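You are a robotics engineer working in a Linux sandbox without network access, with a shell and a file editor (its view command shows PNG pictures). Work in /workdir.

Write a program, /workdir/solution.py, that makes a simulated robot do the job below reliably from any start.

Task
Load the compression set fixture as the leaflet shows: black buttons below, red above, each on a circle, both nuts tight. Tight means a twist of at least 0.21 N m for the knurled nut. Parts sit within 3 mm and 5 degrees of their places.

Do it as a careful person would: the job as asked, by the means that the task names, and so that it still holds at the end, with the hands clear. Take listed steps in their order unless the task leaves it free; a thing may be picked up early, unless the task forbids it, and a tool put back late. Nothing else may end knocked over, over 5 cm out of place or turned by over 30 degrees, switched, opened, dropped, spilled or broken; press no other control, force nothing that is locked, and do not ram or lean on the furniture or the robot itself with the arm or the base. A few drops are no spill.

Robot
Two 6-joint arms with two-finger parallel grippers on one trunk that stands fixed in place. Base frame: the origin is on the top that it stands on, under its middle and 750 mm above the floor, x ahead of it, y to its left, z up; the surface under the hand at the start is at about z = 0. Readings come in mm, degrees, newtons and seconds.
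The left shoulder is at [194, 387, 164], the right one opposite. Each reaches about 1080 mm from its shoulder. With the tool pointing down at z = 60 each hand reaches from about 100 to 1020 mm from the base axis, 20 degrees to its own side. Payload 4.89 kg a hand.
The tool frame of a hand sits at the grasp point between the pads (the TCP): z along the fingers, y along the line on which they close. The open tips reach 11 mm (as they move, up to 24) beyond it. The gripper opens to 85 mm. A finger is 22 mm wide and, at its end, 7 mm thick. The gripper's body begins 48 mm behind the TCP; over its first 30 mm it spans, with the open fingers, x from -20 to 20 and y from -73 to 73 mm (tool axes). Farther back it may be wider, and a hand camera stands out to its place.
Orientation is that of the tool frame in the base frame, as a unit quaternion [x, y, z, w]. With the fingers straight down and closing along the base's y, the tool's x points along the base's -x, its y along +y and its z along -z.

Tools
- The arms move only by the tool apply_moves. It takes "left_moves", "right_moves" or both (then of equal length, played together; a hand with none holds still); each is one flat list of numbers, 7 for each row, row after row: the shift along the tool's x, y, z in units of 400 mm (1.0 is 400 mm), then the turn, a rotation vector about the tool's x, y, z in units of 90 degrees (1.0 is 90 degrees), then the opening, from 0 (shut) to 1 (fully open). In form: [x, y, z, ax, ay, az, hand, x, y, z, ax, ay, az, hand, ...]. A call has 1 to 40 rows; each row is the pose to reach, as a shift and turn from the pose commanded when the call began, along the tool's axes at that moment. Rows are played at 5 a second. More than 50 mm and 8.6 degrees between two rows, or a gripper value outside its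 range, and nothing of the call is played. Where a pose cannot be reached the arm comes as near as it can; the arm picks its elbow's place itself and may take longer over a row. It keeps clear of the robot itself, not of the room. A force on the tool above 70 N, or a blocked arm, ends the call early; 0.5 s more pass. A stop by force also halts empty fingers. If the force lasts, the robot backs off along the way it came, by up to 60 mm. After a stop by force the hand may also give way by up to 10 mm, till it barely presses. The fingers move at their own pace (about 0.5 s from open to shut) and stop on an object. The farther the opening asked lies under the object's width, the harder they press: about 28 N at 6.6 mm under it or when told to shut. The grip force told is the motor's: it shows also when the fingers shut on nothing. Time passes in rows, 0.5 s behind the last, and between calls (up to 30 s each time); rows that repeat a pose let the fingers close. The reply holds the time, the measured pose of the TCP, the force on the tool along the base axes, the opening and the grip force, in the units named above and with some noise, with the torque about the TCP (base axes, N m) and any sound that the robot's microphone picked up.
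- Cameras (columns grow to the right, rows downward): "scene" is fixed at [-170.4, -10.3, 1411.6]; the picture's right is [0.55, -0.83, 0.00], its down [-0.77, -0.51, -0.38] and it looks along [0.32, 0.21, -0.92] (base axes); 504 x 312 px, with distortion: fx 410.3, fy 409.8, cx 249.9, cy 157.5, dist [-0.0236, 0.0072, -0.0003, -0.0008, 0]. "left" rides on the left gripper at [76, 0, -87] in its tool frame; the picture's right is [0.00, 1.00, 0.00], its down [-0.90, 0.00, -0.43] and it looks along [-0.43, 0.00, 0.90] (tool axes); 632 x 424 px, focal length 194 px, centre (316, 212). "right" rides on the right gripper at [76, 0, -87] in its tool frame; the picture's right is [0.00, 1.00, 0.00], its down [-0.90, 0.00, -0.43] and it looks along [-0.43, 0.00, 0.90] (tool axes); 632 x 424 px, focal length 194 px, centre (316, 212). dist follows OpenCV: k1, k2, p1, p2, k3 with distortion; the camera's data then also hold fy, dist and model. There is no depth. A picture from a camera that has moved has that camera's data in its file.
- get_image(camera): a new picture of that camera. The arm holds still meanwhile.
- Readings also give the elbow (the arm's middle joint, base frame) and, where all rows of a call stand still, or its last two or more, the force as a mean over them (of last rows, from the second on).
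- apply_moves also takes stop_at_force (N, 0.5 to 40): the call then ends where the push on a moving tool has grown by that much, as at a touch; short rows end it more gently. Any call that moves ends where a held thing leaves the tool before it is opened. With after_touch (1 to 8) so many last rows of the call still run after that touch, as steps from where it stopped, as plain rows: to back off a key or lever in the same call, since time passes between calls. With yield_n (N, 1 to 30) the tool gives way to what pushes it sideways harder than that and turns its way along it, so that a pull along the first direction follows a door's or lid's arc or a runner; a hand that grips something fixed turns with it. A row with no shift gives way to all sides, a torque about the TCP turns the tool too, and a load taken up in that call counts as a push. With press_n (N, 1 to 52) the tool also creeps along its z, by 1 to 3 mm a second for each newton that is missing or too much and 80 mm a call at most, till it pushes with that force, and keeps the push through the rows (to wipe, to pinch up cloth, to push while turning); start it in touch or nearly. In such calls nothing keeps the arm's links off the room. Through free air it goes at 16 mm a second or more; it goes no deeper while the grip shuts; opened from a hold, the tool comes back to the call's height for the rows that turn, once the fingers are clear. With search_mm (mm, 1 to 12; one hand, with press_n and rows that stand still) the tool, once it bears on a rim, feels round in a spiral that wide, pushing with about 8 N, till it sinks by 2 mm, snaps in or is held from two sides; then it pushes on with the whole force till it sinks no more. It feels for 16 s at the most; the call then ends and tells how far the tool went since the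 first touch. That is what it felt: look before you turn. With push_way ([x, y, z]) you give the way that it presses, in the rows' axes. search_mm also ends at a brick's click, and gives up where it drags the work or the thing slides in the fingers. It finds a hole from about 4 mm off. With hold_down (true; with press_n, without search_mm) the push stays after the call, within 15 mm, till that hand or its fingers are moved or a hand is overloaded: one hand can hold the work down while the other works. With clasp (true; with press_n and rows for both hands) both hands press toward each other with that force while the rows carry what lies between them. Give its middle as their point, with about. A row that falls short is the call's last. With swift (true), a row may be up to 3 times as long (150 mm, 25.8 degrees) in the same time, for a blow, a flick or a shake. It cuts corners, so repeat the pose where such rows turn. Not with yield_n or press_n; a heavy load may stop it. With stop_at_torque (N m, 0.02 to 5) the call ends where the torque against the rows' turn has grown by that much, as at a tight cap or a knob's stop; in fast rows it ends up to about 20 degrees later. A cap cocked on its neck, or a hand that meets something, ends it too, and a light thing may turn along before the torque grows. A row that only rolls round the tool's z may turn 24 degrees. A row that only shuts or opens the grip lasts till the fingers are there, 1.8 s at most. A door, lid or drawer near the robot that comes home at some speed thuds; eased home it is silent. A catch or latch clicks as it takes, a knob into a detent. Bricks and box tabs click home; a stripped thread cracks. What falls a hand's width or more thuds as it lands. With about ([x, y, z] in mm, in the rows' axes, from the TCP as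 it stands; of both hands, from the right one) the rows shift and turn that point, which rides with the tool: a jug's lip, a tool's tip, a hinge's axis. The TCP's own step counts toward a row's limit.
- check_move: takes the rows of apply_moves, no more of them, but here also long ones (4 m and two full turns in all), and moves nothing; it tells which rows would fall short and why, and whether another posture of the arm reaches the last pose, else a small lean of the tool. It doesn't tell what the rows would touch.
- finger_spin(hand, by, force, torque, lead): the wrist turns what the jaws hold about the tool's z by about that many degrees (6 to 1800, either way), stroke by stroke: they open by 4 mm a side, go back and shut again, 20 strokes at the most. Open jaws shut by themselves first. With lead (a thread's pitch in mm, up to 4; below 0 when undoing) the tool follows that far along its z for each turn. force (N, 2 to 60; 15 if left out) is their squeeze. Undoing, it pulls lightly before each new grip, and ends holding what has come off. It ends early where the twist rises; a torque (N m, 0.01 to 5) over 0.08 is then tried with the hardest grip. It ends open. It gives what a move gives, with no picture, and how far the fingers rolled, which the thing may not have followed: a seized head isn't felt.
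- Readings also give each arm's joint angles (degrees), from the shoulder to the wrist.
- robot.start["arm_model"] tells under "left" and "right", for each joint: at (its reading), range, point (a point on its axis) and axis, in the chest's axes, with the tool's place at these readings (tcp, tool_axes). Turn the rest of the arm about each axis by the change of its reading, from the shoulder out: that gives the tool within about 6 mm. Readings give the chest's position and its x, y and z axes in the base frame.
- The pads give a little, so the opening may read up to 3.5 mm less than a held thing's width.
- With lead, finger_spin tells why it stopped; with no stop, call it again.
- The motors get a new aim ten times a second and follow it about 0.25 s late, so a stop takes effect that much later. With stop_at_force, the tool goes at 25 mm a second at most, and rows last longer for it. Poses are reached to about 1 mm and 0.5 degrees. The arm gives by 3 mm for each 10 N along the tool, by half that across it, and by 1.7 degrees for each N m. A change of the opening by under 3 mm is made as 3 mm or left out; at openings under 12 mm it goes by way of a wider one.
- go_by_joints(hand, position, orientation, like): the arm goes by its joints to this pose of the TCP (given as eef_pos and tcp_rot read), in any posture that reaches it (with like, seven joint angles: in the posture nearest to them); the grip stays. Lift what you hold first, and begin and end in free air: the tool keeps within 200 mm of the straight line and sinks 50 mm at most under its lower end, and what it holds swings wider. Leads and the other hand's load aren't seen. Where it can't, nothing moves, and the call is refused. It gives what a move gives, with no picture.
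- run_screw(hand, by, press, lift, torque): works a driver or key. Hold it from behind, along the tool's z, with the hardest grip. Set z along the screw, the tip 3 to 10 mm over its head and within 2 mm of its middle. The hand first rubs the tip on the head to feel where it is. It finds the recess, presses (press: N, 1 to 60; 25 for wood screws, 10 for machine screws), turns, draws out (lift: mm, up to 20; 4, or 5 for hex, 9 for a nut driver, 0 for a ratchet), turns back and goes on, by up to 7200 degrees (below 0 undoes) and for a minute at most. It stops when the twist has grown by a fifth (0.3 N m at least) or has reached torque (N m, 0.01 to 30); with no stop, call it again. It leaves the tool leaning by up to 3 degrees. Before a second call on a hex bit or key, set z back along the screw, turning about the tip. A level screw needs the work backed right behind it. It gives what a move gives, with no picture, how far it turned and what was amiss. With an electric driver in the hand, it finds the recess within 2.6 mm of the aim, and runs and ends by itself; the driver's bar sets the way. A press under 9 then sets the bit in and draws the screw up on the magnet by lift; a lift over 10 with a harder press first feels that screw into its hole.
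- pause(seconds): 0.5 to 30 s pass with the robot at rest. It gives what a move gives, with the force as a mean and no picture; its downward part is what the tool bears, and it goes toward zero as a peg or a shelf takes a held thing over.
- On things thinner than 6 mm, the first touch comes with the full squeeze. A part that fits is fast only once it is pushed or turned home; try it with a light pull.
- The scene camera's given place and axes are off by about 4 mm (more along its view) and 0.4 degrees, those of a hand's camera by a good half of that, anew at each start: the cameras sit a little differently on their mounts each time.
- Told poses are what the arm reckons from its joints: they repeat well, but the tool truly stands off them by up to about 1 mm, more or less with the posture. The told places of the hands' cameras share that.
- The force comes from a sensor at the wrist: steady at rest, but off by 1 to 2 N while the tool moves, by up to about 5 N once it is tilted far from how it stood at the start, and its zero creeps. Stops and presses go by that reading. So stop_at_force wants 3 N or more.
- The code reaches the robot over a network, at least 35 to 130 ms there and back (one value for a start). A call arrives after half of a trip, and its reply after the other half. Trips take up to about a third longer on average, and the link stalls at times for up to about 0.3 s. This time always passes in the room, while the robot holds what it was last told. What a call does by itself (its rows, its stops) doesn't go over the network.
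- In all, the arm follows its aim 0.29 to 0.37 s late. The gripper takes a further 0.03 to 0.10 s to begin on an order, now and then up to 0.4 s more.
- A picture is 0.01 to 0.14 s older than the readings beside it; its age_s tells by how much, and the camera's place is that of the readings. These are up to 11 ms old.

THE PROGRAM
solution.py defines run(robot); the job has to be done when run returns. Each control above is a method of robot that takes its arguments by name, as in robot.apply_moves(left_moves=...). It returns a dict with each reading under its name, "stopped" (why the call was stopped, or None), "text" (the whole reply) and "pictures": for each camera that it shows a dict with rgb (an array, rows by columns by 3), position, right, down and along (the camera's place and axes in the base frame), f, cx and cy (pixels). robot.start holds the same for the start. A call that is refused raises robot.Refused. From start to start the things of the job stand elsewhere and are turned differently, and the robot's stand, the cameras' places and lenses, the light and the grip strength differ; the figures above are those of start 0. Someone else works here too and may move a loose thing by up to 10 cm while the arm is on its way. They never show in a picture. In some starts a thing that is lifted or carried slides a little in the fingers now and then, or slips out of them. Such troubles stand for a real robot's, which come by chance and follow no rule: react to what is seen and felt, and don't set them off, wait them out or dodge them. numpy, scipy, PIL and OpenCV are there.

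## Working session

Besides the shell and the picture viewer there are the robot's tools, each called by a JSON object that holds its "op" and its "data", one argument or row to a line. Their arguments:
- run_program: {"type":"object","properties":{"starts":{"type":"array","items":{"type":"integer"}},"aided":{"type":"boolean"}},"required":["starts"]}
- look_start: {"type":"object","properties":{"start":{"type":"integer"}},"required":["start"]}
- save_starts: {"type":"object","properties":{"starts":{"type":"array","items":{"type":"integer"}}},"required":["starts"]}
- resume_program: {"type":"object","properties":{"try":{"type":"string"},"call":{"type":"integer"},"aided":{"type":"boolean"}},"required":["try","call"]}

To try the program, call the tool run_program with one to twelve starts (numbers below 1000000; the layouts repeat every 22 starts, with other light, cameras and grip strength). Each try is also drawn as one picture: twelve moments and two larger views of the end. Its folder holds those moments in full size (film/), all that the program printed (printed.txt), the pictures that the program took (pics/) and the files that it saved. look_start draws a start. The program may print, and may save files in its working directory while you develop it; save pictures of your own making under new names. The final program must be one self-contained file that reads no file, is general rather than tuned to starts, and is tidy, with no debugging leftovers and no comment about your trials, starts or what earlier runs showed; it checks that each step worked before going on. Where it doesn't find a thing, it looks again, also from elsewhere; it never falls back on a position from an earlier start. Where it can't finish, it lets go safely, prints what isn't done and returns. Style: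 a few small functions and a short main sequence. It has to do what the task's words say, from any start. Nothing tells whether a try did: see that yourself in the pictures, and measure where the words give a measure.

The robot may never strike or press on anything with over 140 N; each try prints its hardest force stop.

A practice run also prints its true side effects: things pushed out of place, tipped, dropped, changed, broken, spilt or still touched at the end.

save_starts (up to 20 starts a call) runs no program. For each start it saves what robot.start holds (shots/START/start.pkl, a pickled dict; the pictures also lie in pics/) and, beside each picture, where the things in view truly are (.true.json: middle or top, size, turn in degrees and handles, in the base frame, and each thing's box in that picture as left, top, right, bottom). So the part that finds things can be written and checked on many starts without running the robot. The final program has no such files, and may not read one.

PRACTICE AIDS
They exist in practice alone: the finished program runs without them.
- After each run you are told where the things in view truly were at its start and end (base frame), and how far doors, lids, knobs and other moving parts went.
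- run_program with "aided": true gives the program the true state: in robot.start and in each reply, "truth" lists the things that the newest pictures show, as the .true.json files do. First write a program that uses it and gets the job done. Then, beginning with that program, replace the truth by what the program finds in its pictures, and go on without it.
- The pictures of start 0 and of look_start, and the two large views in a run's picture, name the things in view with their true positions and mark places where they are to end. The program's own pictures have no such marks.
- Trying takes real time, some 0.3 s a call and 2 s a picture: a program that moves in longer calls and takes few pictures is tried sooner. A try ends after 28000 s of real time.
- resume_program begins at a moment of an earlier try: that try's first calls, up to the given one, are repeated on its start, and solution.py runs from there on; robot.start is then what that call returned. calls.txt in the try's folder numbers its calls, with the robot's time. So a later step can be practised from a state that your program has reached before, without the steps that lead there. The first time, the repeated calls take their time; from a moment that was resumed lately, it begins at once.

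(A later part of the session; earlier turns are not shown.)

```bash
cd /workdir && ls && cat build.sh xb.sh && wc -l src/*
```

```text
a.txt
b.txt
build.sh
core.py
ds.py
ed.py
exp_a.py
exp_b.py
exp_head.py
exp_head2.py
exp_nut.py
exp_probe.py
lay.py
lg.py
lib0.py
m1.py
mont.py
pics
places.pkl
rp.py
runs
shots
sm.py
solution.py
src
src_old1
src_old2
src_old3
start0
t1.py
t10.py
t11.py
t12.py
t12.txt
t13.py
t14.py
t15.py
t16.py
t17.py
t18.py
t19.py
t2.py
t3.py
t4.py
t5.py
t6.py
t7.py
t8.py
t9.py
tn.py
tr.py
v
xb.sh
#!/bin/sh
# ./build.sh dev  -> with logging harness;  ./build.sh -> final
cd /workdir; cat src/a_vision.py src/b_motion.py src/c_arm.py src/d_job.py > core.py
cp core.py solution.py; [ "$1" = dev ] && cat src/z_dev.py >> solution.py
python3 -c "import solution" && wc -l solution.py
#!/bin/sh
cd /workdir; cat core.py exp_head2.py exp_$1.py src/z_dev.py > solution.py; python3 -c "import solution"
  341 src/a_vision.py
  133 src/b_motion.py
   90 src/c_arm.py
  645 src/d_job.py
   73 src/z_dev.py
 1282 total
```

```bash
cd /workdir && cat src/c_arm.py src/d_job.py
```

```text
# ---------------------------------------------------------------- moving an arm

class Trouble(Exception):
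    """A step that did not work."""


class Arm:
    """One arm with its latest readings, its camera and what it holds."""

    def __init__(self, robot, hand):
        self.robot, self.hand = robot, hand
        self.opening, self.mount, self.parked = FULLY_OPEN, np.zeros(6), False
        self.held = self.held_foot = self.held_axes = None
        self.read(robot.start)

    def read(self, reply):
        self.axes = Rotation.from_quat(reply[f"{self.hand}_tcp_rot"]).as_matrix()
        self.pose = pose_of(self.hand, reply[f"{self.hand}_eef_pos"], self.axes)
        self.gap, self.twist = reply[f"{self.hand}_opening"], reply[f"{self.hand}_ft_torque"][2]
        return reply

    def rows(self, path, openings=None):
        turns = Rotation.from_matrix(self.axes.T @ tool_axes(path)).as_rotvec(degrees=True)
        for before, this in zip(turns, turns[1:]):
            if np.linalg.norm(this - before) > 180:
                this -= 360 * this / np.linalg.norm(this)
        shifts = (path[:, :3] - self.pose[:3]) @ self.axes
        rows = np.c_[shifts / 400, turns / 90, np.broadcast_to(openings or self.opening, len(path)) / FULLY_OPEN]
        return {f"{self.hand}_moves": rows.ravel().tolist()}

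    def play(self, path, rest=2, **options):
        """Follows the path and rests at its end; tells whether it was stopped on the way."""
        path = np.vstack([path] + [path[-1]] * rest)
        for piece in np.array_split(path, -(-len(path) // 24)):
            stopped = self.read(self.robot.apply_moves(**self.rows(piece), **options))["stopped"]
            if self.held and not -5 < self.gap - WIDTH[self.held.kind] < 2:
                kind, self.held = self.held.kind, None
                raise Trouble(f"a {kind} did not stay in the hand")
            if stopped:
                return True
        return False

    def go(self, goal, step=42.0, **options):
        return self.play(straight(self.pose, goal, step), **options)

    def can_follow(self, path, onward=()):
        """Asks the robot whether it reaches every pose without meeting itself."""
        some = path[np.unique(np.linspace(0, len(path) - 1, 28).round().astype(int))]
        try:
            return "fall short" not in self.robot.check_move(**self.rows(np.vstack([some, *onward])))["text"]
        except self.robot.Refused:
            return False

    def look(self):
        picture = self.robot.get_image(camera=self.hand)["pictures"][self.hand]
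        return View(picture, self.pose[:3], self.gap, self.mount)

    def set_jaws(self, opening):
        self.opening = opening
        self.play(self.pose[None], rest=3)

    def grip(self, part):
        """Shuts the jaws on the part and notes where in the hand it lies; the jaws centre it."""
        self.held = part
        self.set_jaws(WIDTH[part.kind] - SQUEEZE)
        self.held_foot = (part.foot - self.pose[:3]) @ self.axes * [1, 0, 1]
        self.held_axes = self.axes.T @ turn(part.yaw * UP)

    def foot_of_held(self):
        return self.pose[:3] + self.axes @ self.held_foot

    def release(self):
        self.held = None
        self.set_jaws(min(self.gap + JAW_PLAY, FULLY_OPEN))

    def stroke(self, path, twist):
        """Grips a nut, takes it along the path, lets go and comes back; tells whether the twist stopped that."""
        openings = [self.opening] + [WIDTH["nut"] - SQUEEZE] * len(path) + [self.opening] * (len(path) + 1)
        rows = self.rows(np.vstack([path[0], path, path[::-1], path[0]]), openings)
        return bool(self.read(self.robot.apply_moves(**rows, stop_at_torque=twist))["stopped"])

    def spheres(self):
        if self.held is None:
            return hand_spheres(self.opening)
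        length, width = (size.get(self.held.kind, WIDTH[self.held.kind]) for size in (LENGTH, WIDTH))
        body = np.stack(np.meshgrid(np.linspace(4 - length / 2, length / 2 - 4, int(length // 12)),
                                    [4 - width / 2, 0, width / 2 - 4], [4]), -1).reshape(-1, 3)
        return np.vstack([hand_spheres(self.gap), np.insert(self.held_foot + body @ self.held_axes.T, 3, 4, 1)])


# ---------------------------------------------------------------- the workplace

# The leaflet's order: each part's kind, its place along the base and the height of its underside.
STACK = ([("ring", at, 17.0) for at in STUDS] + [("black", at, 17.0) for at in CIRCLES] + [("platen", 0.0, 29.5)]
         + [("ring", at, 37.5) for at in STUDS] + [("red", at, 37.5) for at in CIRCLES] + [("platen", 0.0, 50.0)]
         + [("nut", at, 66.0) for at in STUDS])
PARK = {"left": (-351, 669, 430, 165, 0, 0), "right": (437, -286, 400, 0, 0, 0)}
LOOKOUTS = {"left": [(390, 450, 220, 0), (380, 620, 220, 0), (170, 660, 220, 60)],
            "right": [(530, 80, 330, 0), (350, 20, 220, 0), (190, 60, 220, 0), (200, 240, 220, 0), (370, 290, 220, 0)]}
LOOKOUT_CHANGES = [(0, 0, 0, 0), (30, 50, -50, 50), (30, -50, -50, -50)]
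LOOK_DISTANCE = 80.0


class Workplace:
    """The two arms and all that is known to stand on the table."""

    def __init__(self, robot):
        self.arms = [Arm(robot, hand) for hand in ARM_FOOT]
        self.parts, self.loaded, self.base, self.bumps = [], [], None, 0
        self.tries = Counter()  # how often each arm and lean was tried for the step in hand
        self.furniture = [Thing("leaflet", np.array([440.0, y, 0])) for y in (-400, 0, 400, 800)]
        self.clutter = np.full(TABLE.shape[:2], 99.0)

    def other(self, arm):
        return self.arms[arm is self.arms[0]]

    def working_arm(self):
        return min(self.arms, key=lambda arm: arm.parked)

    def seat(self, step):
        kind, along, height = step
        return Thing(kind, self.base.foot + along * direction(self.base.yaw) + height * UP, self.base.yaw)

    def fixture(self):
        steps = [("base", 0, 0)] + [("stud", at, 0) for at in STUDS] + self.loaded
        return [self.seat(step) for step in steps] if self.base else []

    def deck(self):
        """The fixture's uppermost plate."""
        return [thing for thing in self.fixture() if thing.kind in LENGTH][-1]

    def obstacles(self):
        return self.parts + self.furniture + self.fixture()

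    def loose(self, kind):
        return [part for part in self.parts if part.kind == kind]

    def missing(self):
        return [step for step in STACK if step not in self.loaded]

    def lacks(self, kind):
        return len(self.loose(kind)) < sum(step[0] == kind for step in self.missing())

    def distance(self, points, things):
        cells = np.moveaxis(points[..., :2] - TABLE[0, 0, :2], -1, 0) / TABLE_STEP
        clutter = outside(ndimage.map_coordinates(self.clutter, cells, order=1, cval=99) - 2, points[..., 2] - 28)
        return np.min([clutter] + [distance_to(thing, points) for thing in things], 0)

    def room(self, arm, poses, spheres, things):
        """For each pose, the least gap between arm and things, the hand's gap to the robot, and the slack in reach."""
        links, _, roll, slack = posture(arm.hand, poses)
        hand = carried(poses, spheres)
        both = np.concatenate([links, hand], 1)
        gap = np.min(self.distance(both[..., :3], things) - both[..., 3], 1)
        trunk = np.min(distance_to_trunk(hand[..., :3]) - hand[..., 3], 1)
        upper_arm = np.linalg.norm(hand[:, :, None, :3] - links[:, None, :7, :3], axis=3).min(2) - hand[..., 3] - 82
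        return gap, np.minimum(trunk, upper_arm.min(1)), np.where(abs(roll) < 168, slack, -1)


def routes(place, arm, goal):
    """Free ways to the goal pose, best first."""
    start, things, found = arm.pose, place.obstacles(), []
    hub = ARM_FOOT[arm.hand] + {"left": [270, 10, 0], "right": [240, 540, 0]}[arm.hand]
    for height in (125, 220, 340):
        first, last = (np.r_[pose[:2], max(height, pose[2]), pose[3:]] for pose in (start, goal))
        turned_first, turned_last = np.r_[first[:3], goal[3:]], np.r_[last[:3], start[3:]]
        via = np.r_[hub[:2], height]
        for middle in ([], [turned_first], [turned_last], [np.r_[via, start[3:]], np.r_[via, goal[3:]]]):
            stops = [start, first, *middle, last, goal]
            legs = [arc(arm.hand, a, b) for a, b in zip(stops, stops[1:]) if np.abs(a - b).max() > 3]
            path = np.vstack(legs + [goal])
            gap, trunk, slack = place.room(arm, np.vstack([path, (path[1:] + path[:-1]) / 2]), arm.spheres(), things)
            wound = np.abs([unwound(arm.hand, pose) - pose for pose in path[::3]]).max() > 90
            if min(gap.min(), trunk.min(), slack.min()) > 0 and not wound:
                found.append((len(path) + 30 * np.exp(-gap.min() / 8) + 90 * np.exp(-trunk.min() / 15), path))
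    return [path for _, path in sorted(found, key=lambda route: route[0])]


def way(place, arm, goal, onward=()):
    """The best path to the goal from which the arm can also go onward, if there is one."""
    return next((path for path in routes(place, arm, goal)[:3] if arm.can_follow(path, onward)), None)


def follow(place, arm, path):
    """Takes the arm along the path; where it meets something, it backs off."""
    arm.parked, behind = False, np.vstack([arm.pose, arm.pose, path[:-2]])
    if arm.play(path):
        place.bumps += 1
        arm.go(behind[np.linalg.norm(path - arm.pose, axis=1).argmin()])
    if np.linalg.norm(arm.pose[:3] - path[-1, :3]) > 8:
        raise Trouble("the arm was stopped on its way")


def travel(place, arm, goal):
    """Takes the arm to the goal, and tells whether there was a way."""
    path = way(place, arm, goal)
    if path is not None:
        follow(place, arm, path)
    return path is not None


def park(place, arm):
    """Takes the arm out of the other one's way, and tells whether it could."""
    arm.parked = arm.parked or travel(place, arm, np.array(PARK[arm.hand], float))
    return arm.parked


# ---------------------------------------------------------------- finding things

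def views_from(place, arm, lookouts):
    """Pictures from those of the lookouts (x, y, z and yaw) that the arm reaches."""
    for lookout in lookouts:
        if park(place, place.other(arm)) and travel(place, arm, unwound(arm.hand, np.r_[lookout, 0, 0])):
            yield arm.look()


def views_of_table(place, change):
    for arm in sorted(place.arms, key=lambda arm: arm.parked):
        arm.opening = FULLY_OPEN
        yield from views_from(place, arm, np.add(LOOKOUTS[arm.hand], change))


def views_of(place, arm, spot):
    """Pictures of a spot: from where the hand is, then from other sides."""
    yield arm.look()
    yaws = arm.pose[3] + np.array([90, -90, 0, 180, 45, -45])
    yield from views_from(place, arm, np.c_[spot * [1, 1, 0] + 45 * direction(yaws) + 120 * UP, yaws])


def survey(place):
    """Finds the base, the parts and whatever else stands on the table."""
    views = []
    for change in LOOKOUT_CHANGES:
        views += views_of_table(place, change)
        plates = merge([plate for view in views for plate in find_plates(view)], 25)
        bases = [Thing("base", plate.foot * [1, 1, 0], plate.yaw) for plate in plates if plate.kind == "base"]
        place.parts = [Thing("platen", np.r_[plate.foot[:2], HEIGHT["rest"]], plate.yaw)
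                       for plate in plates if plate.kind == "platen"]
        if bases and not place.lacks("platen"):
            break
    if not bases:
        raise Trouble("the fixture's base was not found")
    place.base = bases[0]
    if direction(place.base.yaw) @ from_nearer_foot(place.base) > 0:
        place.base.yaw += 180  # the stud by the robot comes last, as an arm's shoulder may not pass over its nut
    place.furniture = find_leaflets(views) + [Thing("rest", part.foot * [1, 1, 0], part.yaw) for part in place.parts]
    place.parts += [part for part in merge([p for view in views for p in find_rounds(view)], 16) if is_loose(place, part)]
    place.clutter = find_clutter(views, place.parts)


def calibrate(place, arm):
    """Finds the camera's true mount by looking at the base, or else at a platen, from all round."""
    for plate in [place.base] + place.loose("platen"):
        heading = posture(arm.hand, np.r_[plate.top, 0, 0, 0][None])[1][0]
        turns = ((0, 200), (-135, 125), (-45, 125), (45, 125), (135, 125), (135, 200))
        views = list(views_from(place, arm, [np.r_[plate.foot[:2], z, heading + roll] for roll, z in turns]))
        result = len(views) > 2 and adjust_camera(views, plate)
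        if result:
            arm.mount = result[0]
            place.base = result[1] if plate is place.base else place.base
            return


def is_loose(place, part):
    """Whether a round part could stand as it was seen, on the table or on a plate, and is not yet loaded."""
    others = [thing for thing in place.obstacles() if thing.kind in LENGTH or thing.kind == "leaflet"] + place.fixture()
    borne = part.foot[2] == 0 or any(distance_to(thing, part.foot - UP) < 0 for thing in others)
    return borne and all(distance_to(thing, part.foot + 9 * UP) > 8 for thing in others)


def notice(place, view):
    """Brings the loose parts up to date with a picture; gives those that it shows."""
    levels = {0.0} | {round(plate.top[2], 1) for plate in [place.deck()] + place.loose("platen") if view.shows(plate.top)}
    seen = [part for z in levels for part in find_rounds(view, z) if is_loose(place, part)]
    seen += [plate for plate in find_plates(view, 15.0) if plate.kind == "platen" and flat(plate.foot - place.base.foot) > 40]
    seen = merge([part for part in seen if flat(part.foot - view.eye) < max(view.eye[2], 185)], 16)
    place.parts = seen + [old for old in place.parts if all(flat(old.foot - new.foot) > 16 for new in seen)]
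    return seen


def search(place, kind):
    """Looks round the hand, then over the whole table, till no part of the kind is lacking."""
    arm = place.working_arm()
    nearby = views_of(place, arm, arm.pose[:3])
    for view in chain(nearby, *(views_of_table(place, change) for change in LOOKOUT_CHANGES)):
        notice(place, view)
        if not place.lacks(kind):
            return


def see_fixture(place, view):
    """Takes the base's place from the circles or the two rings on its uppermost plate, if the picture shows them."""
    z = place.deck().top[2]
    fits = [fit_circles(view, np.r_[plate.foot[:2], z], turn(plate.yaw * UP))
            for plate in find_plates(view, z) if abs(plate.top[2] - z) < 2.5]
    rings = [part.foot for part in find_rounds(view, z) if part.kind == "ring"]
    marks = [(middle, axes[:, 0]) for middle, axes, _ in fits]
    marks += [((a + b) / 2, a - b) for a, b in combinations(rings, 2) if abs(flat(a - b) - 2 * STUDS[1]) < 2.5]
    for middle, along in marks[:1]:
        place.base = Thing("base", middle * [1, 1, 0], place.base.yaw + wrap(bearing(along) - place.base.yaw, 180))
    return bool(marks)


def see_held_platen(arm):
    """Finds how a platen lies in the hand; it may have slid down or tipped."""
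< truncated lines 308-374 >
        if path is not None:
            return pose, path
    return None, []


def hover(place, arm, poses, rise=0.0):
    """Takes the arm to a look's distance before one of the poses; gives that pose, or None."""
    pose, path = approach(place, arm, poses, rise)
    if len(path):
        follow(place, arm, path)
    return pose


def rise_over(seat):
    """From how far above its seat a part is lowered."""
    return SLIDE + (10 if seat.kind in BUTTONS else HEIGHT["stud"] - seat.foot[2])


def reaches(place, seat, arm, lean):
    return approach(place, arm, [pose for _, pose in seat_stances(place, arm, seat, lean)], rise_over(seat))[0] is not None


def grips(place, step):
    """Ways to take a part for the step; those that do not lead straight to the seat cost more."""
    for arm, lean in product(place.arms, LEANS):
        onward = seat_stances(place, arm, place.seat(step), lean)
        for part, along in product(place.loose(step[0]), (0, -PLATEN_END, PLATEN_END) if step[0] == "platen" else [0]):
            off_centre, direct = along * direction(part.yaw), bool(onward) and not along
            extra = onward[0][0] if direct else 50 + abs(along) / 2
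            on_fixture = distance_to(place.deck(), part.foot) < 1
            if ways := stances(place, arm, part.moved(off_centre), lean):
                yield ways[0][0] + extra - 80 * on_fixture, [pose for _, pose in ways[:8]], arm, part, off_centre, direct


def choose_grip(place, step):
    """Brings a hand before the part that is best to take for the step."""
    reaches_seat = cache(partial(reaches, place, place.seat(step)))
    for _, poses, arm, part, off_centre, direct in sorted(grips(place, step), key=lambda grip: grip[0]):
        arm.opening, lean = WIDTH[part.kind] + JAW_PLAY, lean_of(poses[0])
        if (not direct or reaches_seat(arm, lean)) and (pose := hover(place, arm, poses)) is not None:
            place.tries[arm, lean] += 1
            return arm, pose, part, off_centre, direct
    raise Trouble(f"no {step[0]} was found within reach")


def look_closely(place, arm, part):
    """The part as the hand's camera now shows it."""
    place.parts.remove(part)
    for view in views_of(place, arm, part.foot):
        for seen in notice(place, view):
            if seen.kind == part.kind and flat(seen.foot - part.foot) < 8:
                return seen
        if not place.lacks(part.kind):
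            break
    raise Trouble(f"a {part.kind} is not where it was")


def reach_down(arm, pose):
    arm.go(backed_off(pose, 26))
    if arm.go(pose, step=5, stop_at_force=8):
        raise Trouble("something is in the fingers' way")


def draw_out(place, arm):
    """Slides the platen that is held by one end a little away from the robot; its rest may come along."""
    platen = arm.held
    shift = 28 * max(direction(platen.yaw + np.array([90, -90])), key=lambda across: across @ from_nearer_foot(platen))
    arm.go(shifted(arm.pose, shift), step=5, stop_at_force=20)
    arm.release()
    place.parts.append(platen.moved(shift))
    place.furniture += [thing.moved(shift) for thing in place.furniture if thing.kind == "rest"]


def fetch(place, step):
    """Picks up a part for the step; gives the arm that holds it and the hand's lean."""
    if place.lacks(step[0]):
        search(place, step[0])
    arm, pose, part, off_centre, direct = choose_grip(place, step)
    part, lean = look_closely(place, arm, part), lean_of(pose)
    yaw = pose[3] + wrap(part.yaw - pose[3], 180) if part.kind == "platen" else pose[3]
    on_rest = part.kind == "platen" and part.foot[2] > HEIGHT["rest"] - 3
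    pose = grasp_pose(part.moved(off_centre), yaw, lean, tips=-5 if on_rest and direct else 1.5)
    if hover(place, arm, [pose]) is None:
        raise Trouble(f"a {part.kind} cannot be reached")
    place.parts.remove(part)
    reach_down(arm, pose)
    arm.grip(part)
    if off_centre.any():
        draw_out(place, arm)
        raise Trouble("a platen lies too near the robot to be lifted")
    arm.go(backed_off(pose, LOOK_DISTANCE))
    return arm, lean


# ---------------------------------------------------------------- placing

PECKS = np.vstack([np.zeros((3, 3)), 1.2 * direction(np.arange(0, 360, 60)), 2.4 * direction(np.arange(0, 360, 40))])


def pose_for(arm, seat, pose):
    """The pose near the given one that stands the held part on the seat."""
    yaw = bearing((tool_axes(pose) @ arm.held_axes)[:, 0])
    yaw += wrap(seat.yaw - yaw, 180) if seat.kind == "platen" else 0
    axes = turn(yaw * UP) @ arm.held_axes.T
    return pose_of(arm.hand, seat.foot - axes @ arm.held_foot, axes)


def pecks(arm, pose):
    """Lowers the held part on a stud's end again and again, round about the pose; yields how far it sank."""
    height = SLIDE
    for offset in PECKS:
        arm.go(shifted(pose, offset + height * UP))
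        for _ in range(2):
            if not arm.go(shifted(pose, offset - 6 * UP), step=1, stop_at_force=6):
                break
        sunk = pose[2] - arm.pose[2]
        height = max(-sunk, 0) + 3
        yield sunk


def lower(arm, pose):
    """Lowers the held part till it rests on something, at about the pose."""
    arm.go(shifted(pose, SLIDE * UP), step=4, stop_at_force=8)
    for _ in range(3):
        if not arm.go(shifted(pose, -4 * UP), step=1.5, stop_at_force=5):
            raise Trouble(f"a {arm.held.kind} found nothing to rest on")
        if arm.pose[2] < pose[2] + 1.5:
            return
    if arm.pose[2] > pose[2] + SLIDE + 3:
        raise Trouble(f"a {arm.held.kind} does not go down")


def set_down(arm, pose):
    arm.go(shifted(pose, (SLIDE + 10) * UP))
    lower(arm, pose)


def thread_on(arm, seat, pose):
    """Feels the held ring or platen on to the studs and lowers it."""
    if not any(sunk > 3.5 for sunk in pecks(arm, shifted(pose, (HEIGHT["stud"] - seat.foot[2]) * UP))):
        raise Trouble(f"a {seat.kind} does not go on its stud")
    lower(arm, np.r_[arm.pose[:2], pose[2:]])


def stroke_angle(place, arm, nut, pose):
    """How far the hand can turn the nut in one stroke from the pose."""
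    _, planned = best_stroke(stances(place, arm, nut, lean_of(pose)), pose)
    for angle in STROKES[STROKES <= planned][::-1]:
        path = screwing(pose, nut.foot, angle)
        if all(map(arm.can_follow, with_margin([*path, backed_off(path[-1], LOOK_DISTANCE)]))):
            return int(angle)
    place.tries[arm, lean_of(pose)] += 5
    raise Trouble("there is no room to turn a nut")


def start_nut(place, arm, seat, pose):
    """Turns the held nut on its stud under light pressure, till it holds against a pull."""
    angle = stroke_angle(place, arm, seat, pose)
    for _ in pecks(arm, shifted(pose, (HEIGHT["stud"] - seat.foot[2]) * UP)):
        arm.play(screwing(arm.pose, arm.foot_of_held(), angle), press_n=4, push_way=(-UP @ arm.axes).tolist())
        if arm.go(shifted(arm.pose, 8 * UP), step=1, stop_at_force=9):
            return
    raise Trouble("a nut does not take its thread")


def withdraw(arm):
    arm.release()
    arm.go(backed_off(arm.pose, np.clip(170 - arm.pose[2], 0, LOOK_DISTANCE)))


def hover_at_seat(place, arm, step, lean):
    seat = place.seat(step)
    poses = [pose_for(arm, seat, pose) for _, pose in seat_stances(place, arm, seat, lean)]
    pose = hover(place, arm, poses, rise_over(seat))
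    if pose is None:
        place.tries[arm, lean] += 5
        raise Trouble(f"the seat of a {seat.kind} cannot be reached")
    return pose


def inspect(place, arm, steps):
    """Looks at the fixture anew; those of the steps' buttons that it does not see on their circles are missing."""
    buttons, fixture_seen = dict.fromkeys(steps), False
    for view in views_of(place, arm, place.deck().top):
        fixture_seen = see_fixture(place, view) or fixture_seen
        buttons = {step: seen or fit_round(view, step[0], place.seat(step).foot) for step, seen in buttons.items()}
        if fixture_seen and all(buttons.values()):
            break
    for step, seen in buttons.items():
        if not seen or flat(seen.foot - place.seat(step).foot) > 2:
            place.loaded.remove(step)
            raise Trouble(f"a {step[0]} button is off its circle")


def deliver(place, step, arm, lean):
    """Puts the held part on its seat, as the fixture now stands, and checks that it sits there."""
    kind = step[0]
    hover_at_seat(place, arm, step, lean)
    any(see_fixture(place, view) for view in islice(views_of(place, arm, place.deck().top), 3 if kind == "platen" else 7))
    pose, seat = hover_at_seat(place, arm, step, lean), place.seat(step)
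    if kind in BUTTONS:
        set_down(arm, pose)
    elif kind == "nut":
        start_nut(place, arm, seat, pose)
    else:
        see_held_platen(arm)
        thread_on(arm, seat, pose_for(arm, seat, pose))
    withdraw(arm)
    place.loaded.append(step)
    inspect(place, arm, [step for step in place.loaded if step[0] == kind and kind in BUTTONS])


def free_spots(place, kind):
    """Places on the table, between the arms, with room for a part and the fingers; score is that room."""
    cells = TABLE[::5, ::5].reshape(-1, 3)
    cells = cells[(flat(cells - ARM_FOOT["left"]) > 275) & (flat(cells - ARM_FOOT["right"]) < 880)
                  & (abs(cells[:, 0] - 290) < 140) & (cells[:, 1] > -40)]
    for yaw in range(0, 180, 15) if kind == "platen" else [0]:
        spine = np.linspace(-1, 1, 9)[:, None, None] * direction(yaw) * (LENGTH.get(kind, WIDTH[kind]) - WIDTH[kind] / 2) / 2
        rooms = place.distance(cells + spine + UP, place.obstacles()).min(0) - WIDTH[kind] / 2
        yield from (Thing(kind, cell, yaw, room) for cell, room in zip(cells, rooms) if room > 12)


def set_aside(place, arm):
    """Puts the held part where the other arm reaches it too, or else back where it was."""
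    part, lean = arm.held, lean_of(arm.pose)
    tips_clear = part.kind != "platen" or arm.held_foot[2] > fingertip(arm.gap)
    spots = sorted(free_spots(place, part.kind), key=lambda spot: flat(spot.foot - arm.pose[:3]) / 20 - min(spot.score, 45))
    shared = (spot for spot in spots[:80] if tips_clear and stances(place, place.other(arm), spot, UPRIGHT)
              and stances(place, arm, spot, lean))
    for spot in chain(islice(shared, 8), [part]):
        poses = [pose_for(arm, spot, pose) for _, pose in stances(place, arm, spot, lean)[:3]]
        pose = hover(place, arm, poses, rise=SLIDE + 10)
        if pose is not None:
            see_held_platen(arm)
            set_down(arm, pose_for(arm, spot, pose))
            withdraw(arm)
            place.parts.append(spot)
            return
    raise Trouble(f"there is no free spot for a {part.kind}")


def regroup(place):
    """After a step that failed: lifts the hand clear, empties it and takes a fresh look."""
    arm = place.working_arm()
    if arm.held and not arm.go(shifted(arm.pose, max(125 - arm.pose[2], 0) * UP), step=5, stop_at_force=25):
        set_aside(place, arm)
    else:
        withdraw(arm)
    notice(place, arm.look())


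def persist(place, work, *arguments):
    """Does a piece of work, beginning it anew after a mishap or to change the grip."""
    place.tries.clear()
    for tries_left in reversed(range(8)):
        try:
            return work(place, *arguments)
        except Trouble:
            if not tries_left or place.bumps > 1:
                raise
        try:
            regroup(place)
        except Trouble:
            regroup(place)


def load_next(place):
    step = place.missing()[0]
    deliver(place, step, *fetch(place, step))


# ---------------------------------------------------------------- tightening

SNUG, TIGHT, FIRM = 0.2, 0.25, 0.35  # twists in N m: what ends a stroke, what counts as tight, what is aimed at
NUT_SEATED, NUT_NEARLY_SEATED = 57.5, 58.7  # heights of a nut's underside


def hover_at_nut(place, nut):
    plans = [(ways, arm) for arm in place.arms for lean in LEANS if (ways := seat_stances(place, arm, nut, lean))]
    for ways, arm in sorted(plans, key=lambda plan: plan[0][0][0]):
        arm.opening = WIDTH["nut"] + JAW_PLAY
        pose = hover(place, arm, [pose for _, pose in ways[:8]])
        if pose is not None:
            place.tries[arm, lean_of(pose)] += 1
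            return arm, pose
    raise Trouble("a nut cannot be reached")


def run_down(arm, nut, pose, angle):
    """Turns the nut down till it is nearly seated, and from there on by a little."""
    for _ in range(int(max((nut.foot[2] - NUT_NEARLY_SEATED) / PITCH * 360, STROKES[-1]) // angle)):
        if arm.stroke(screwing(pose, nut.foot, angle), SNUG):
            arm.release()
            break
        sink = min(PITCH * angle / 360, nut.foot[2] - NUT_SEATED) * UP
        pose, nut.foot = shifted(pose, -sink), nut.foot - sink
    arm.go(pose)


def nip_up(arm, nut):
    """Turns the nut in small steps till the twist is firm or the fingers slide; gives the highest twist."""
    at_rest, highest = arm.twist, 0
    arm.set_jaws(WIDTH["nut"] - SQUEEZE)
    for step in screwing(arm.pose, nut.foot, 30, 3)[1:]:
        arm.go(step)
        highest = max(highest, arm.twist - at_rest)
        if highest > FIRM:
            break
    return highest


def work_nut(place, nut, was_tight):
    """Turns a nut on, and tells whether it is tight."""
    arm, pose = hover_at_nut(place, nut)
    nut.foot = (fit_round(arm.look(), "nut", nut.foot) or nut).foot
    pose = grasp_pose(nut, pose[3], lean_of(pose), tips=5)
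    angle = stroke_angle(place, arm, nut, pose)
    reach_down(arm, pose)
    if not was_tight:
        run_down(arm, nut, pose, angle)
    twist = nip_up(arm, nut)
    withdraw(arm)
    return twist > TIGHT


def tighten(place):
    """Works the two nuts by turns, so that the platens stay level, till each was found tight twice running."""
    tight = [False, False]
    for nut in [place.seat(step) for step in STACK[:-3:-1]] * 10:
        tight.append(persist(place, work_nut, nut, tight[-2]))
        if all(tight[-4:]):
            return
    raise Trouble("the nuts do not come tight")


# ---------------------------------------------------------------- the job

def stand_back(place):
    """Sets down whatever is still held and takes the hands away."""
    arm = place.working_arm()
    if arm.held:
        arm.go(np.r_[arm.pose[:2], 15, arm.pose[3:]], step=3, stop_at_force=6)
    withdraw(arm)
    if not park(place, arm):
        travel(place, arm, shifted(arm.pose, [40, 0, 100]))


def run(robot):
    place = Workplace(robot)
    try:
        survey(place)
        for arm in reversed(place.arms):
            calibrate(place, arm)
        while place.missing():
            persist(place, load_next)
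        tighten(place)
    except (Trouble, robot.Refused) as trouble:
        print(f"Not finished, with {len(place.loaded)} of {len(STACK)} parts on the fixture: {trouble}.")
    with suppress(Trouble, robot.Refused):
        stand_back(place)
```

```bash
cd /workdir && sed -n 214,290p src/d_job.py; cat src/b_motion.py
```

```text
def see_held_platen(arm):
    """Finds how a platen lies in the hand; it may have slid down or tipped."""
    if arm.held.kind != "platen":
        return
    view, axes = arm.look(), arm.axes @ arm.held_axes
    top = arm.foot_of_held() + HEIGHT["platen"] * axes[:, 2]
    fits = [fit_circles(view, top - slide * UP, axes, 5, 5, (7, 5, 3, 2.5, 2.5)) for slide in (0, 4, 8, 12)]
    top, axes, support = max(fits, key=lambda fit: fit[2])
    if support > 0.55:
        arm.held_foot, arm.held_axes = (top - HEIGHT["platen"] * axes[:, 2] - arm.pose[:3]) @ arm.axes, arm.axes.T @ axes


# ---------------------------------------------------------------- picking

UPRIGHT = (0, 0)
LEANS = [(pitch, 0) for pitch in range(-36, 49, 12)]
STROKES = np.arange(45, 151, 15)  # how far the hand may turn a nut before it grips anew
PLATEN_END = 70.0  # where a platen is held to be slid, from its middle
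SLIDE = 12.0  # how far down a part may have slid in the fingers


def lean_of(pose):
    return tuple(12 * np.round(pose[4:] / 12))


def grasp_pose(part, yaw, lean, tips=1.5):
    """The pose at which the shut fingers hold the part where it stands, their tips so far above its underside."""
    pose = np.r_[part.foot, yaw, lean]
    axes, pitch = tool_axes(pose), np.radians(lean[0])
    end = tips + PAD_HALF_WIDTH * abs(np.sin(pitch))
    towards_corner = np.clip(15 * pitch, -8, 8) * np.cos(pitch) * direction(yaw)
    return shifted(pose, end * UP - towards_corner - fingertip(WIDTH[part.kind] - 2) * axes[:, 2])


def stances(place, arm, part, lean):
    """Costs and poses at which the arm could hold the part where it stands, best first."""
    yaws = part.yaw + np.arange(0, 360, 180 if part.kind == "platen" else 15)
    poses = np.array([unwound(arm.hand, grasp_pose(part, yaw, lean)) for yaw in yaws])
    above = [np.array([backed_off(pose, back) for pose in poses]) for back in (0, 15, 35, 55, LOOK_DISTANCE)]
    things = [t for t in place.obstacles() if t.kind == "leaflet"
              or t.top[2] > part.foot[2] + 3 and (t.kind != part.kind or flat(t.foot - part.foot) > 8)]
    gap, trunk, slack = np.min([place.room(arm, p, hand_spheres(WIDTH[part.kind] + JAW_PLAY), things) for p in above], 0)
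    cost = (8 * np.exp(-gap / 4) + 23 * np.exp(-trunk / 12) + 3 * np.exp(-slack / 10) + 1.5 * max(lean[0] / 12, -lean[0] / 8) ** 1.5
            + (posture(arm.hand, poses)[2] / 130) ** 2 + abs(poses[:, 3] - arm.pose[3]) / 400
            + 3 * arm.parked + place.tries[arm, lean] ** 2)
    free = np.flatnonzero((gap > 1) & (trunk > 0) & (slack > 0))
    return [(cost[i], poses[i]) for i in free[np.argsort(cost[free])]]


def best_stroke(ways, pose):
    """Cost and angle of the best clockwise turn from the pose that stays among the free stances."""
    costs = {round((pose[3] - free[3]) / 15): cost for cost, free in ways}
    return min((max(costs.get(i, np.inf) for i in range(angle // 15 + 1)) + 600 / angle, angle) for angle in STROKES)


def seat_stances(place, arm, seat, lean):
    """The stances at a seat; at a nut's, the hand needs room to turn."""
    ways = stances(place, arm, seat, lean)
    if seat.kind == "nut":
        ways = [(cost, pose) for _, pose in ways if (cost := best_stroke(ways, pose)[0]) < np.inf]
    return sorted(ways, key=lambda way: way[0])


def approach(place, arm, poses, rise):
    """The first of the poses that the arm reaches from rise above, and the path to a look's distance before it."""
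    for pose in poses if park(place, place.other(arm)) else []:
        start = backed_off(pose, LOOK_DISTANCE)
        onward = with_margin([start, shifted(pose, rise * UP), shifted(pose, -3 * UP)])
        path = [] if np.abs(start - arm.pose).max() < 5 else way(place, arm, start, onward)
        if path is not None:
            return pose, path
    return None, []


def hover(place, arm, poses, rise=0.0):


# ---------------------------------------------------------------- the arms' geometry

# A pose is the TCP's x, y, z and the tool's yaw, pitch and roll away from pointing straight down.
DOWN = np.diag([-1.0, 1.0, -1.0])
ARM_FOOT = {"left": np.array([60.0, 420.0, 0.0]), "right": np.array([60.0, -420.0, 0.0])}
INWARD = {"left": -1, "right": 1}
SHOULDER, UPPER_ARM, FOREARM, ARM_OFFSET, WRIST_LINK, WRIST_TO_TCP = 164, 425, 392, 134, 100, 242
LEAST_WRIST_RADIUS, LEAST_SPAN, LONGEST_SPAN = 211, 160, 811
FULLY_OPEN, JAW_PLAY, SQUEEZE, PAD_HALF_WIDTH = 85.0, 11.0, 8.0, 11.0


def tool_axes(poses):
    return Rotation.from_euler("ZYX", poses[..., 3:], degrees=True).as_matrix() @ DOWN


def shifted(pose, shift):
    return np.r_[pose[:3] + shift, pose[3:]]


def backed_off(pose, distance):
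    return shifted(pose, -distance * tool_axes(pose)[:, 2])


def fingertip(opening):
    """How far the fingers reach beyond the TCP; they swing on links 57 mm long."""
    return np.sqrt(57.15 ** 2 - (opening / 2 - 5.9) ** 2) - 32.95


def posture(hand, poses):
    """For rows of poses: spheres along the arm, its heading, its wrist's roll and its slack in reach."""
    axes = tool_axes(poses)
    wrist = poses[:, :3] - WRIST_TO_TCP * axes[:, :, 2]
    out = wrist - ARM_FOOT[hand]
    heading = bearing(out) - INWARD[hand] * np.degrees(np.arcsin(np.minimum(ARM_OFFSET / flat(out), 1)))
    ahead, left = direction(heading), direction(heading + 90)
    link = np.cross(axes[:, :, 2], left)
    link /= np.linalg.norm(link, axis=1, keepdims=True)
    roll = np.degrees(np.arctan2(np.sum(link * axes[:, :, 1], 1), -np.sum(link * axes[:, :, 0], 1)))
    aside, root = INWARD[hand] * ARM_OFFSET * left, ARM_FOOT[hand] + SHOULDER * UP
    knuckle = wrist - WRIST_LINK * link - aside
    span = np.linalg.norm(knuckle - root, axis=1)
    rise = np.arctan2(knuckle[:, 2] - SHOULDER, np.sum((knuckle - root) * ahead, 1)) + np.arccos(
        np.clip((UPPER_ARM ** 2 + span ** 2 - FOREARM ** 2) / (2 * UPPER_ARM * span), -1, 1))
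    elbow = root + UPPER_ARM * (np.cos(rise)[:, None] * ahead + np.sin(rise)[:, None] * UP)
    links = [(root + aside, elbow + aside, 62, 7), (root + aside, root + aside, 88, 1),
             (elbow, knuckle, 50, 8), (knuckle + aside, wrist, 55, 3)]
    spheres = np.concatenate([np.insert(np.linspace(a, b, n, axis=1), 3, r, 2) for a, b, r, n in links], 1)
    return spheres, heading, -roll, np.min([flat(out) - LEAST_WRIST_RADIUS, span - LEAST_SPAN, LONGEST_SPAN - span], 0)


def unwound(hand, pose):
    """The same pose with the yaw that the wrist's limited roll gives it."""
    _, heading, roll, _ = posture(hand, pose[None])
    return np.r_[pose[:3], heading + roll + wrap(pose[3] - heading - roll), pose[4:]]


def pose_of(hand, position, axes):
    return unwound(hand, np.r_[position, Rotation.from_matrix(axes @ DOWN).as_euler("ZYX", degrees=True)])


def hand_spheres(opening):
    """The gripper and its camera as rows of x, y, z and radius, in the tool frame."""
    tip, half = fingertip(opening), opening / 2
    finger = [(x, half + 4, tip - z, 4) for x in (-7, 0, 7) for z in (4, 12, 20, 28)]
    finger += [(0, half + 14, tip - 42, 15), (0, half / 2 + 30, -48, 18), (0, half / 5 + 45, -66, 21), (0, 15, -70, 22)]
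    body = [(0, 0, -100, 42), (0, 0, -140, 45), (0, 0, -190, 45), (45, 0, -120, 28), (80, 0, -95, 32)]
    return np.vstack([finger, np.array(finger) * [1, -1, 1, 1], body])


def carried(poses, spheres):
    """Spheres of the tool frame at each of the poses."""
    centres = poses[:, None, :3] + spheres[:, :3] @ np.swapaxes(tool_axes(poses), 1, 2)
    return np.concatenate([centres, np.broadcast_to(spheres[:, 3:], centres.shape[:2] + (1,))], 2)


def straight(start, goal, step=42.0):
    change = goal - start
    count = np.ceil(max(np.linalg.norm(change[:3]) / step, np.linalg.norm(change[3:]) / 7, 1))
    return np.linspace(start, goal, int(count) + 1)[1:]


def screwing(pose, axis, angle, step=8.4):
    """A path from the pose on that turns clockwise about an upright axis and follows a nut down its stud."""
    return np.array([np.r_[axis + turn(-by * UP) @ (pose[:3] - axis) - PITCH * by / 360 * UP, pose[3] - by, pose[4:]]
                     for by in np.linspace(0, angle, int(np.ceil(abs(angle) / step)) + 1)])


def with_margin(stops):
    """The same poses a few mm aside, on each side in turn."""
    return [np.array([shifted(stop, 5 * direction(side)) for stop in stops]) for side in range(0, 360, 90)]


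def arc(hand, start, goal):
    """A path that bends round the arm's own foot."""
    def polar(pose):
        return np.r_[bearing(pose[:3] - ARM_FOOT[hand]), flat(pose[:3] - ARM_FOOT[hand]), pose[2:]]

    a, b = polar(start), polar(goal)
    length = np.linalg.norm((b - a)[:3] * [np.radians(max(a[1], b[1])), 1, 1])
    steps = np.linspace(a, b, int(np.ceil(max(length / 42, np.linalg.norm((b - a)[3:]) / 7, 1))) + 1)[1:]
    return np.c_[(ARM_FOOT[hand] + steps[:, 1:2] * direction(steps[:, 0]))[:, :2], steps[:, 2:]]


# ---------------------------------------------------------------- obstacles

def outside(*gaps):
    """Distance to a body, from the gaps to its faces."""
    return np.linalg.norm(np.maximum(gaps, 0), axis=0) + np.minimum(np.max(gaps, 0), 0)


def distance_to(thing, points):
    along, across, up = np.moveaxis((points - thing.foot) @ turn(thing.yaw * UP), -1, 0)
    if thing.kind == "leaflet":
        sin, cos = np.sin(np.radians(LEAFLET_SLOPE)), np.cos(np.radians(LEAFLET_SLOPE))
        slope = np.max([up * cos - along * sin, along - LEAFLET_DEPTH, up - LEAFLET_HEIGHT], 0)
        return outside(slope, abs(across) - LEAFLET_WIDTH / 2) - 8
    if thing.kind in LENGTH:
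        return outside(abs(along) - LENGTH[thing.kind] / 2, abs(across) - WIDTH[thing.kind] / 2, up - HEIGHT[thing.kind])
    return outside(np.hypot(along, across) - WIDTH[thing.kind] / 2, up - HEIGHT[thing.kind])


def from_nearer_foot(thing):
    return min((thing.foot - foot for foot in ARM_FOOT.values()), key=flat)


def distance_to_trunk(points):
    """Distance to the arms' feet and the camera pole; close by, the robot's own check has the last word."""
    x, y, z = np.moveaxis(points, -1, 0)
    feet = np.hypot(x - 60, abs(y) - 420)
    return np.min([outside(feet - 87, z - 100), outside(feet - 72, z - 235),
                   outside(x - 66, -60 - x, abs(y) - 26, z - 78), np.hypot(x + 0.2 * z + 5, y) - 25], 0)
```

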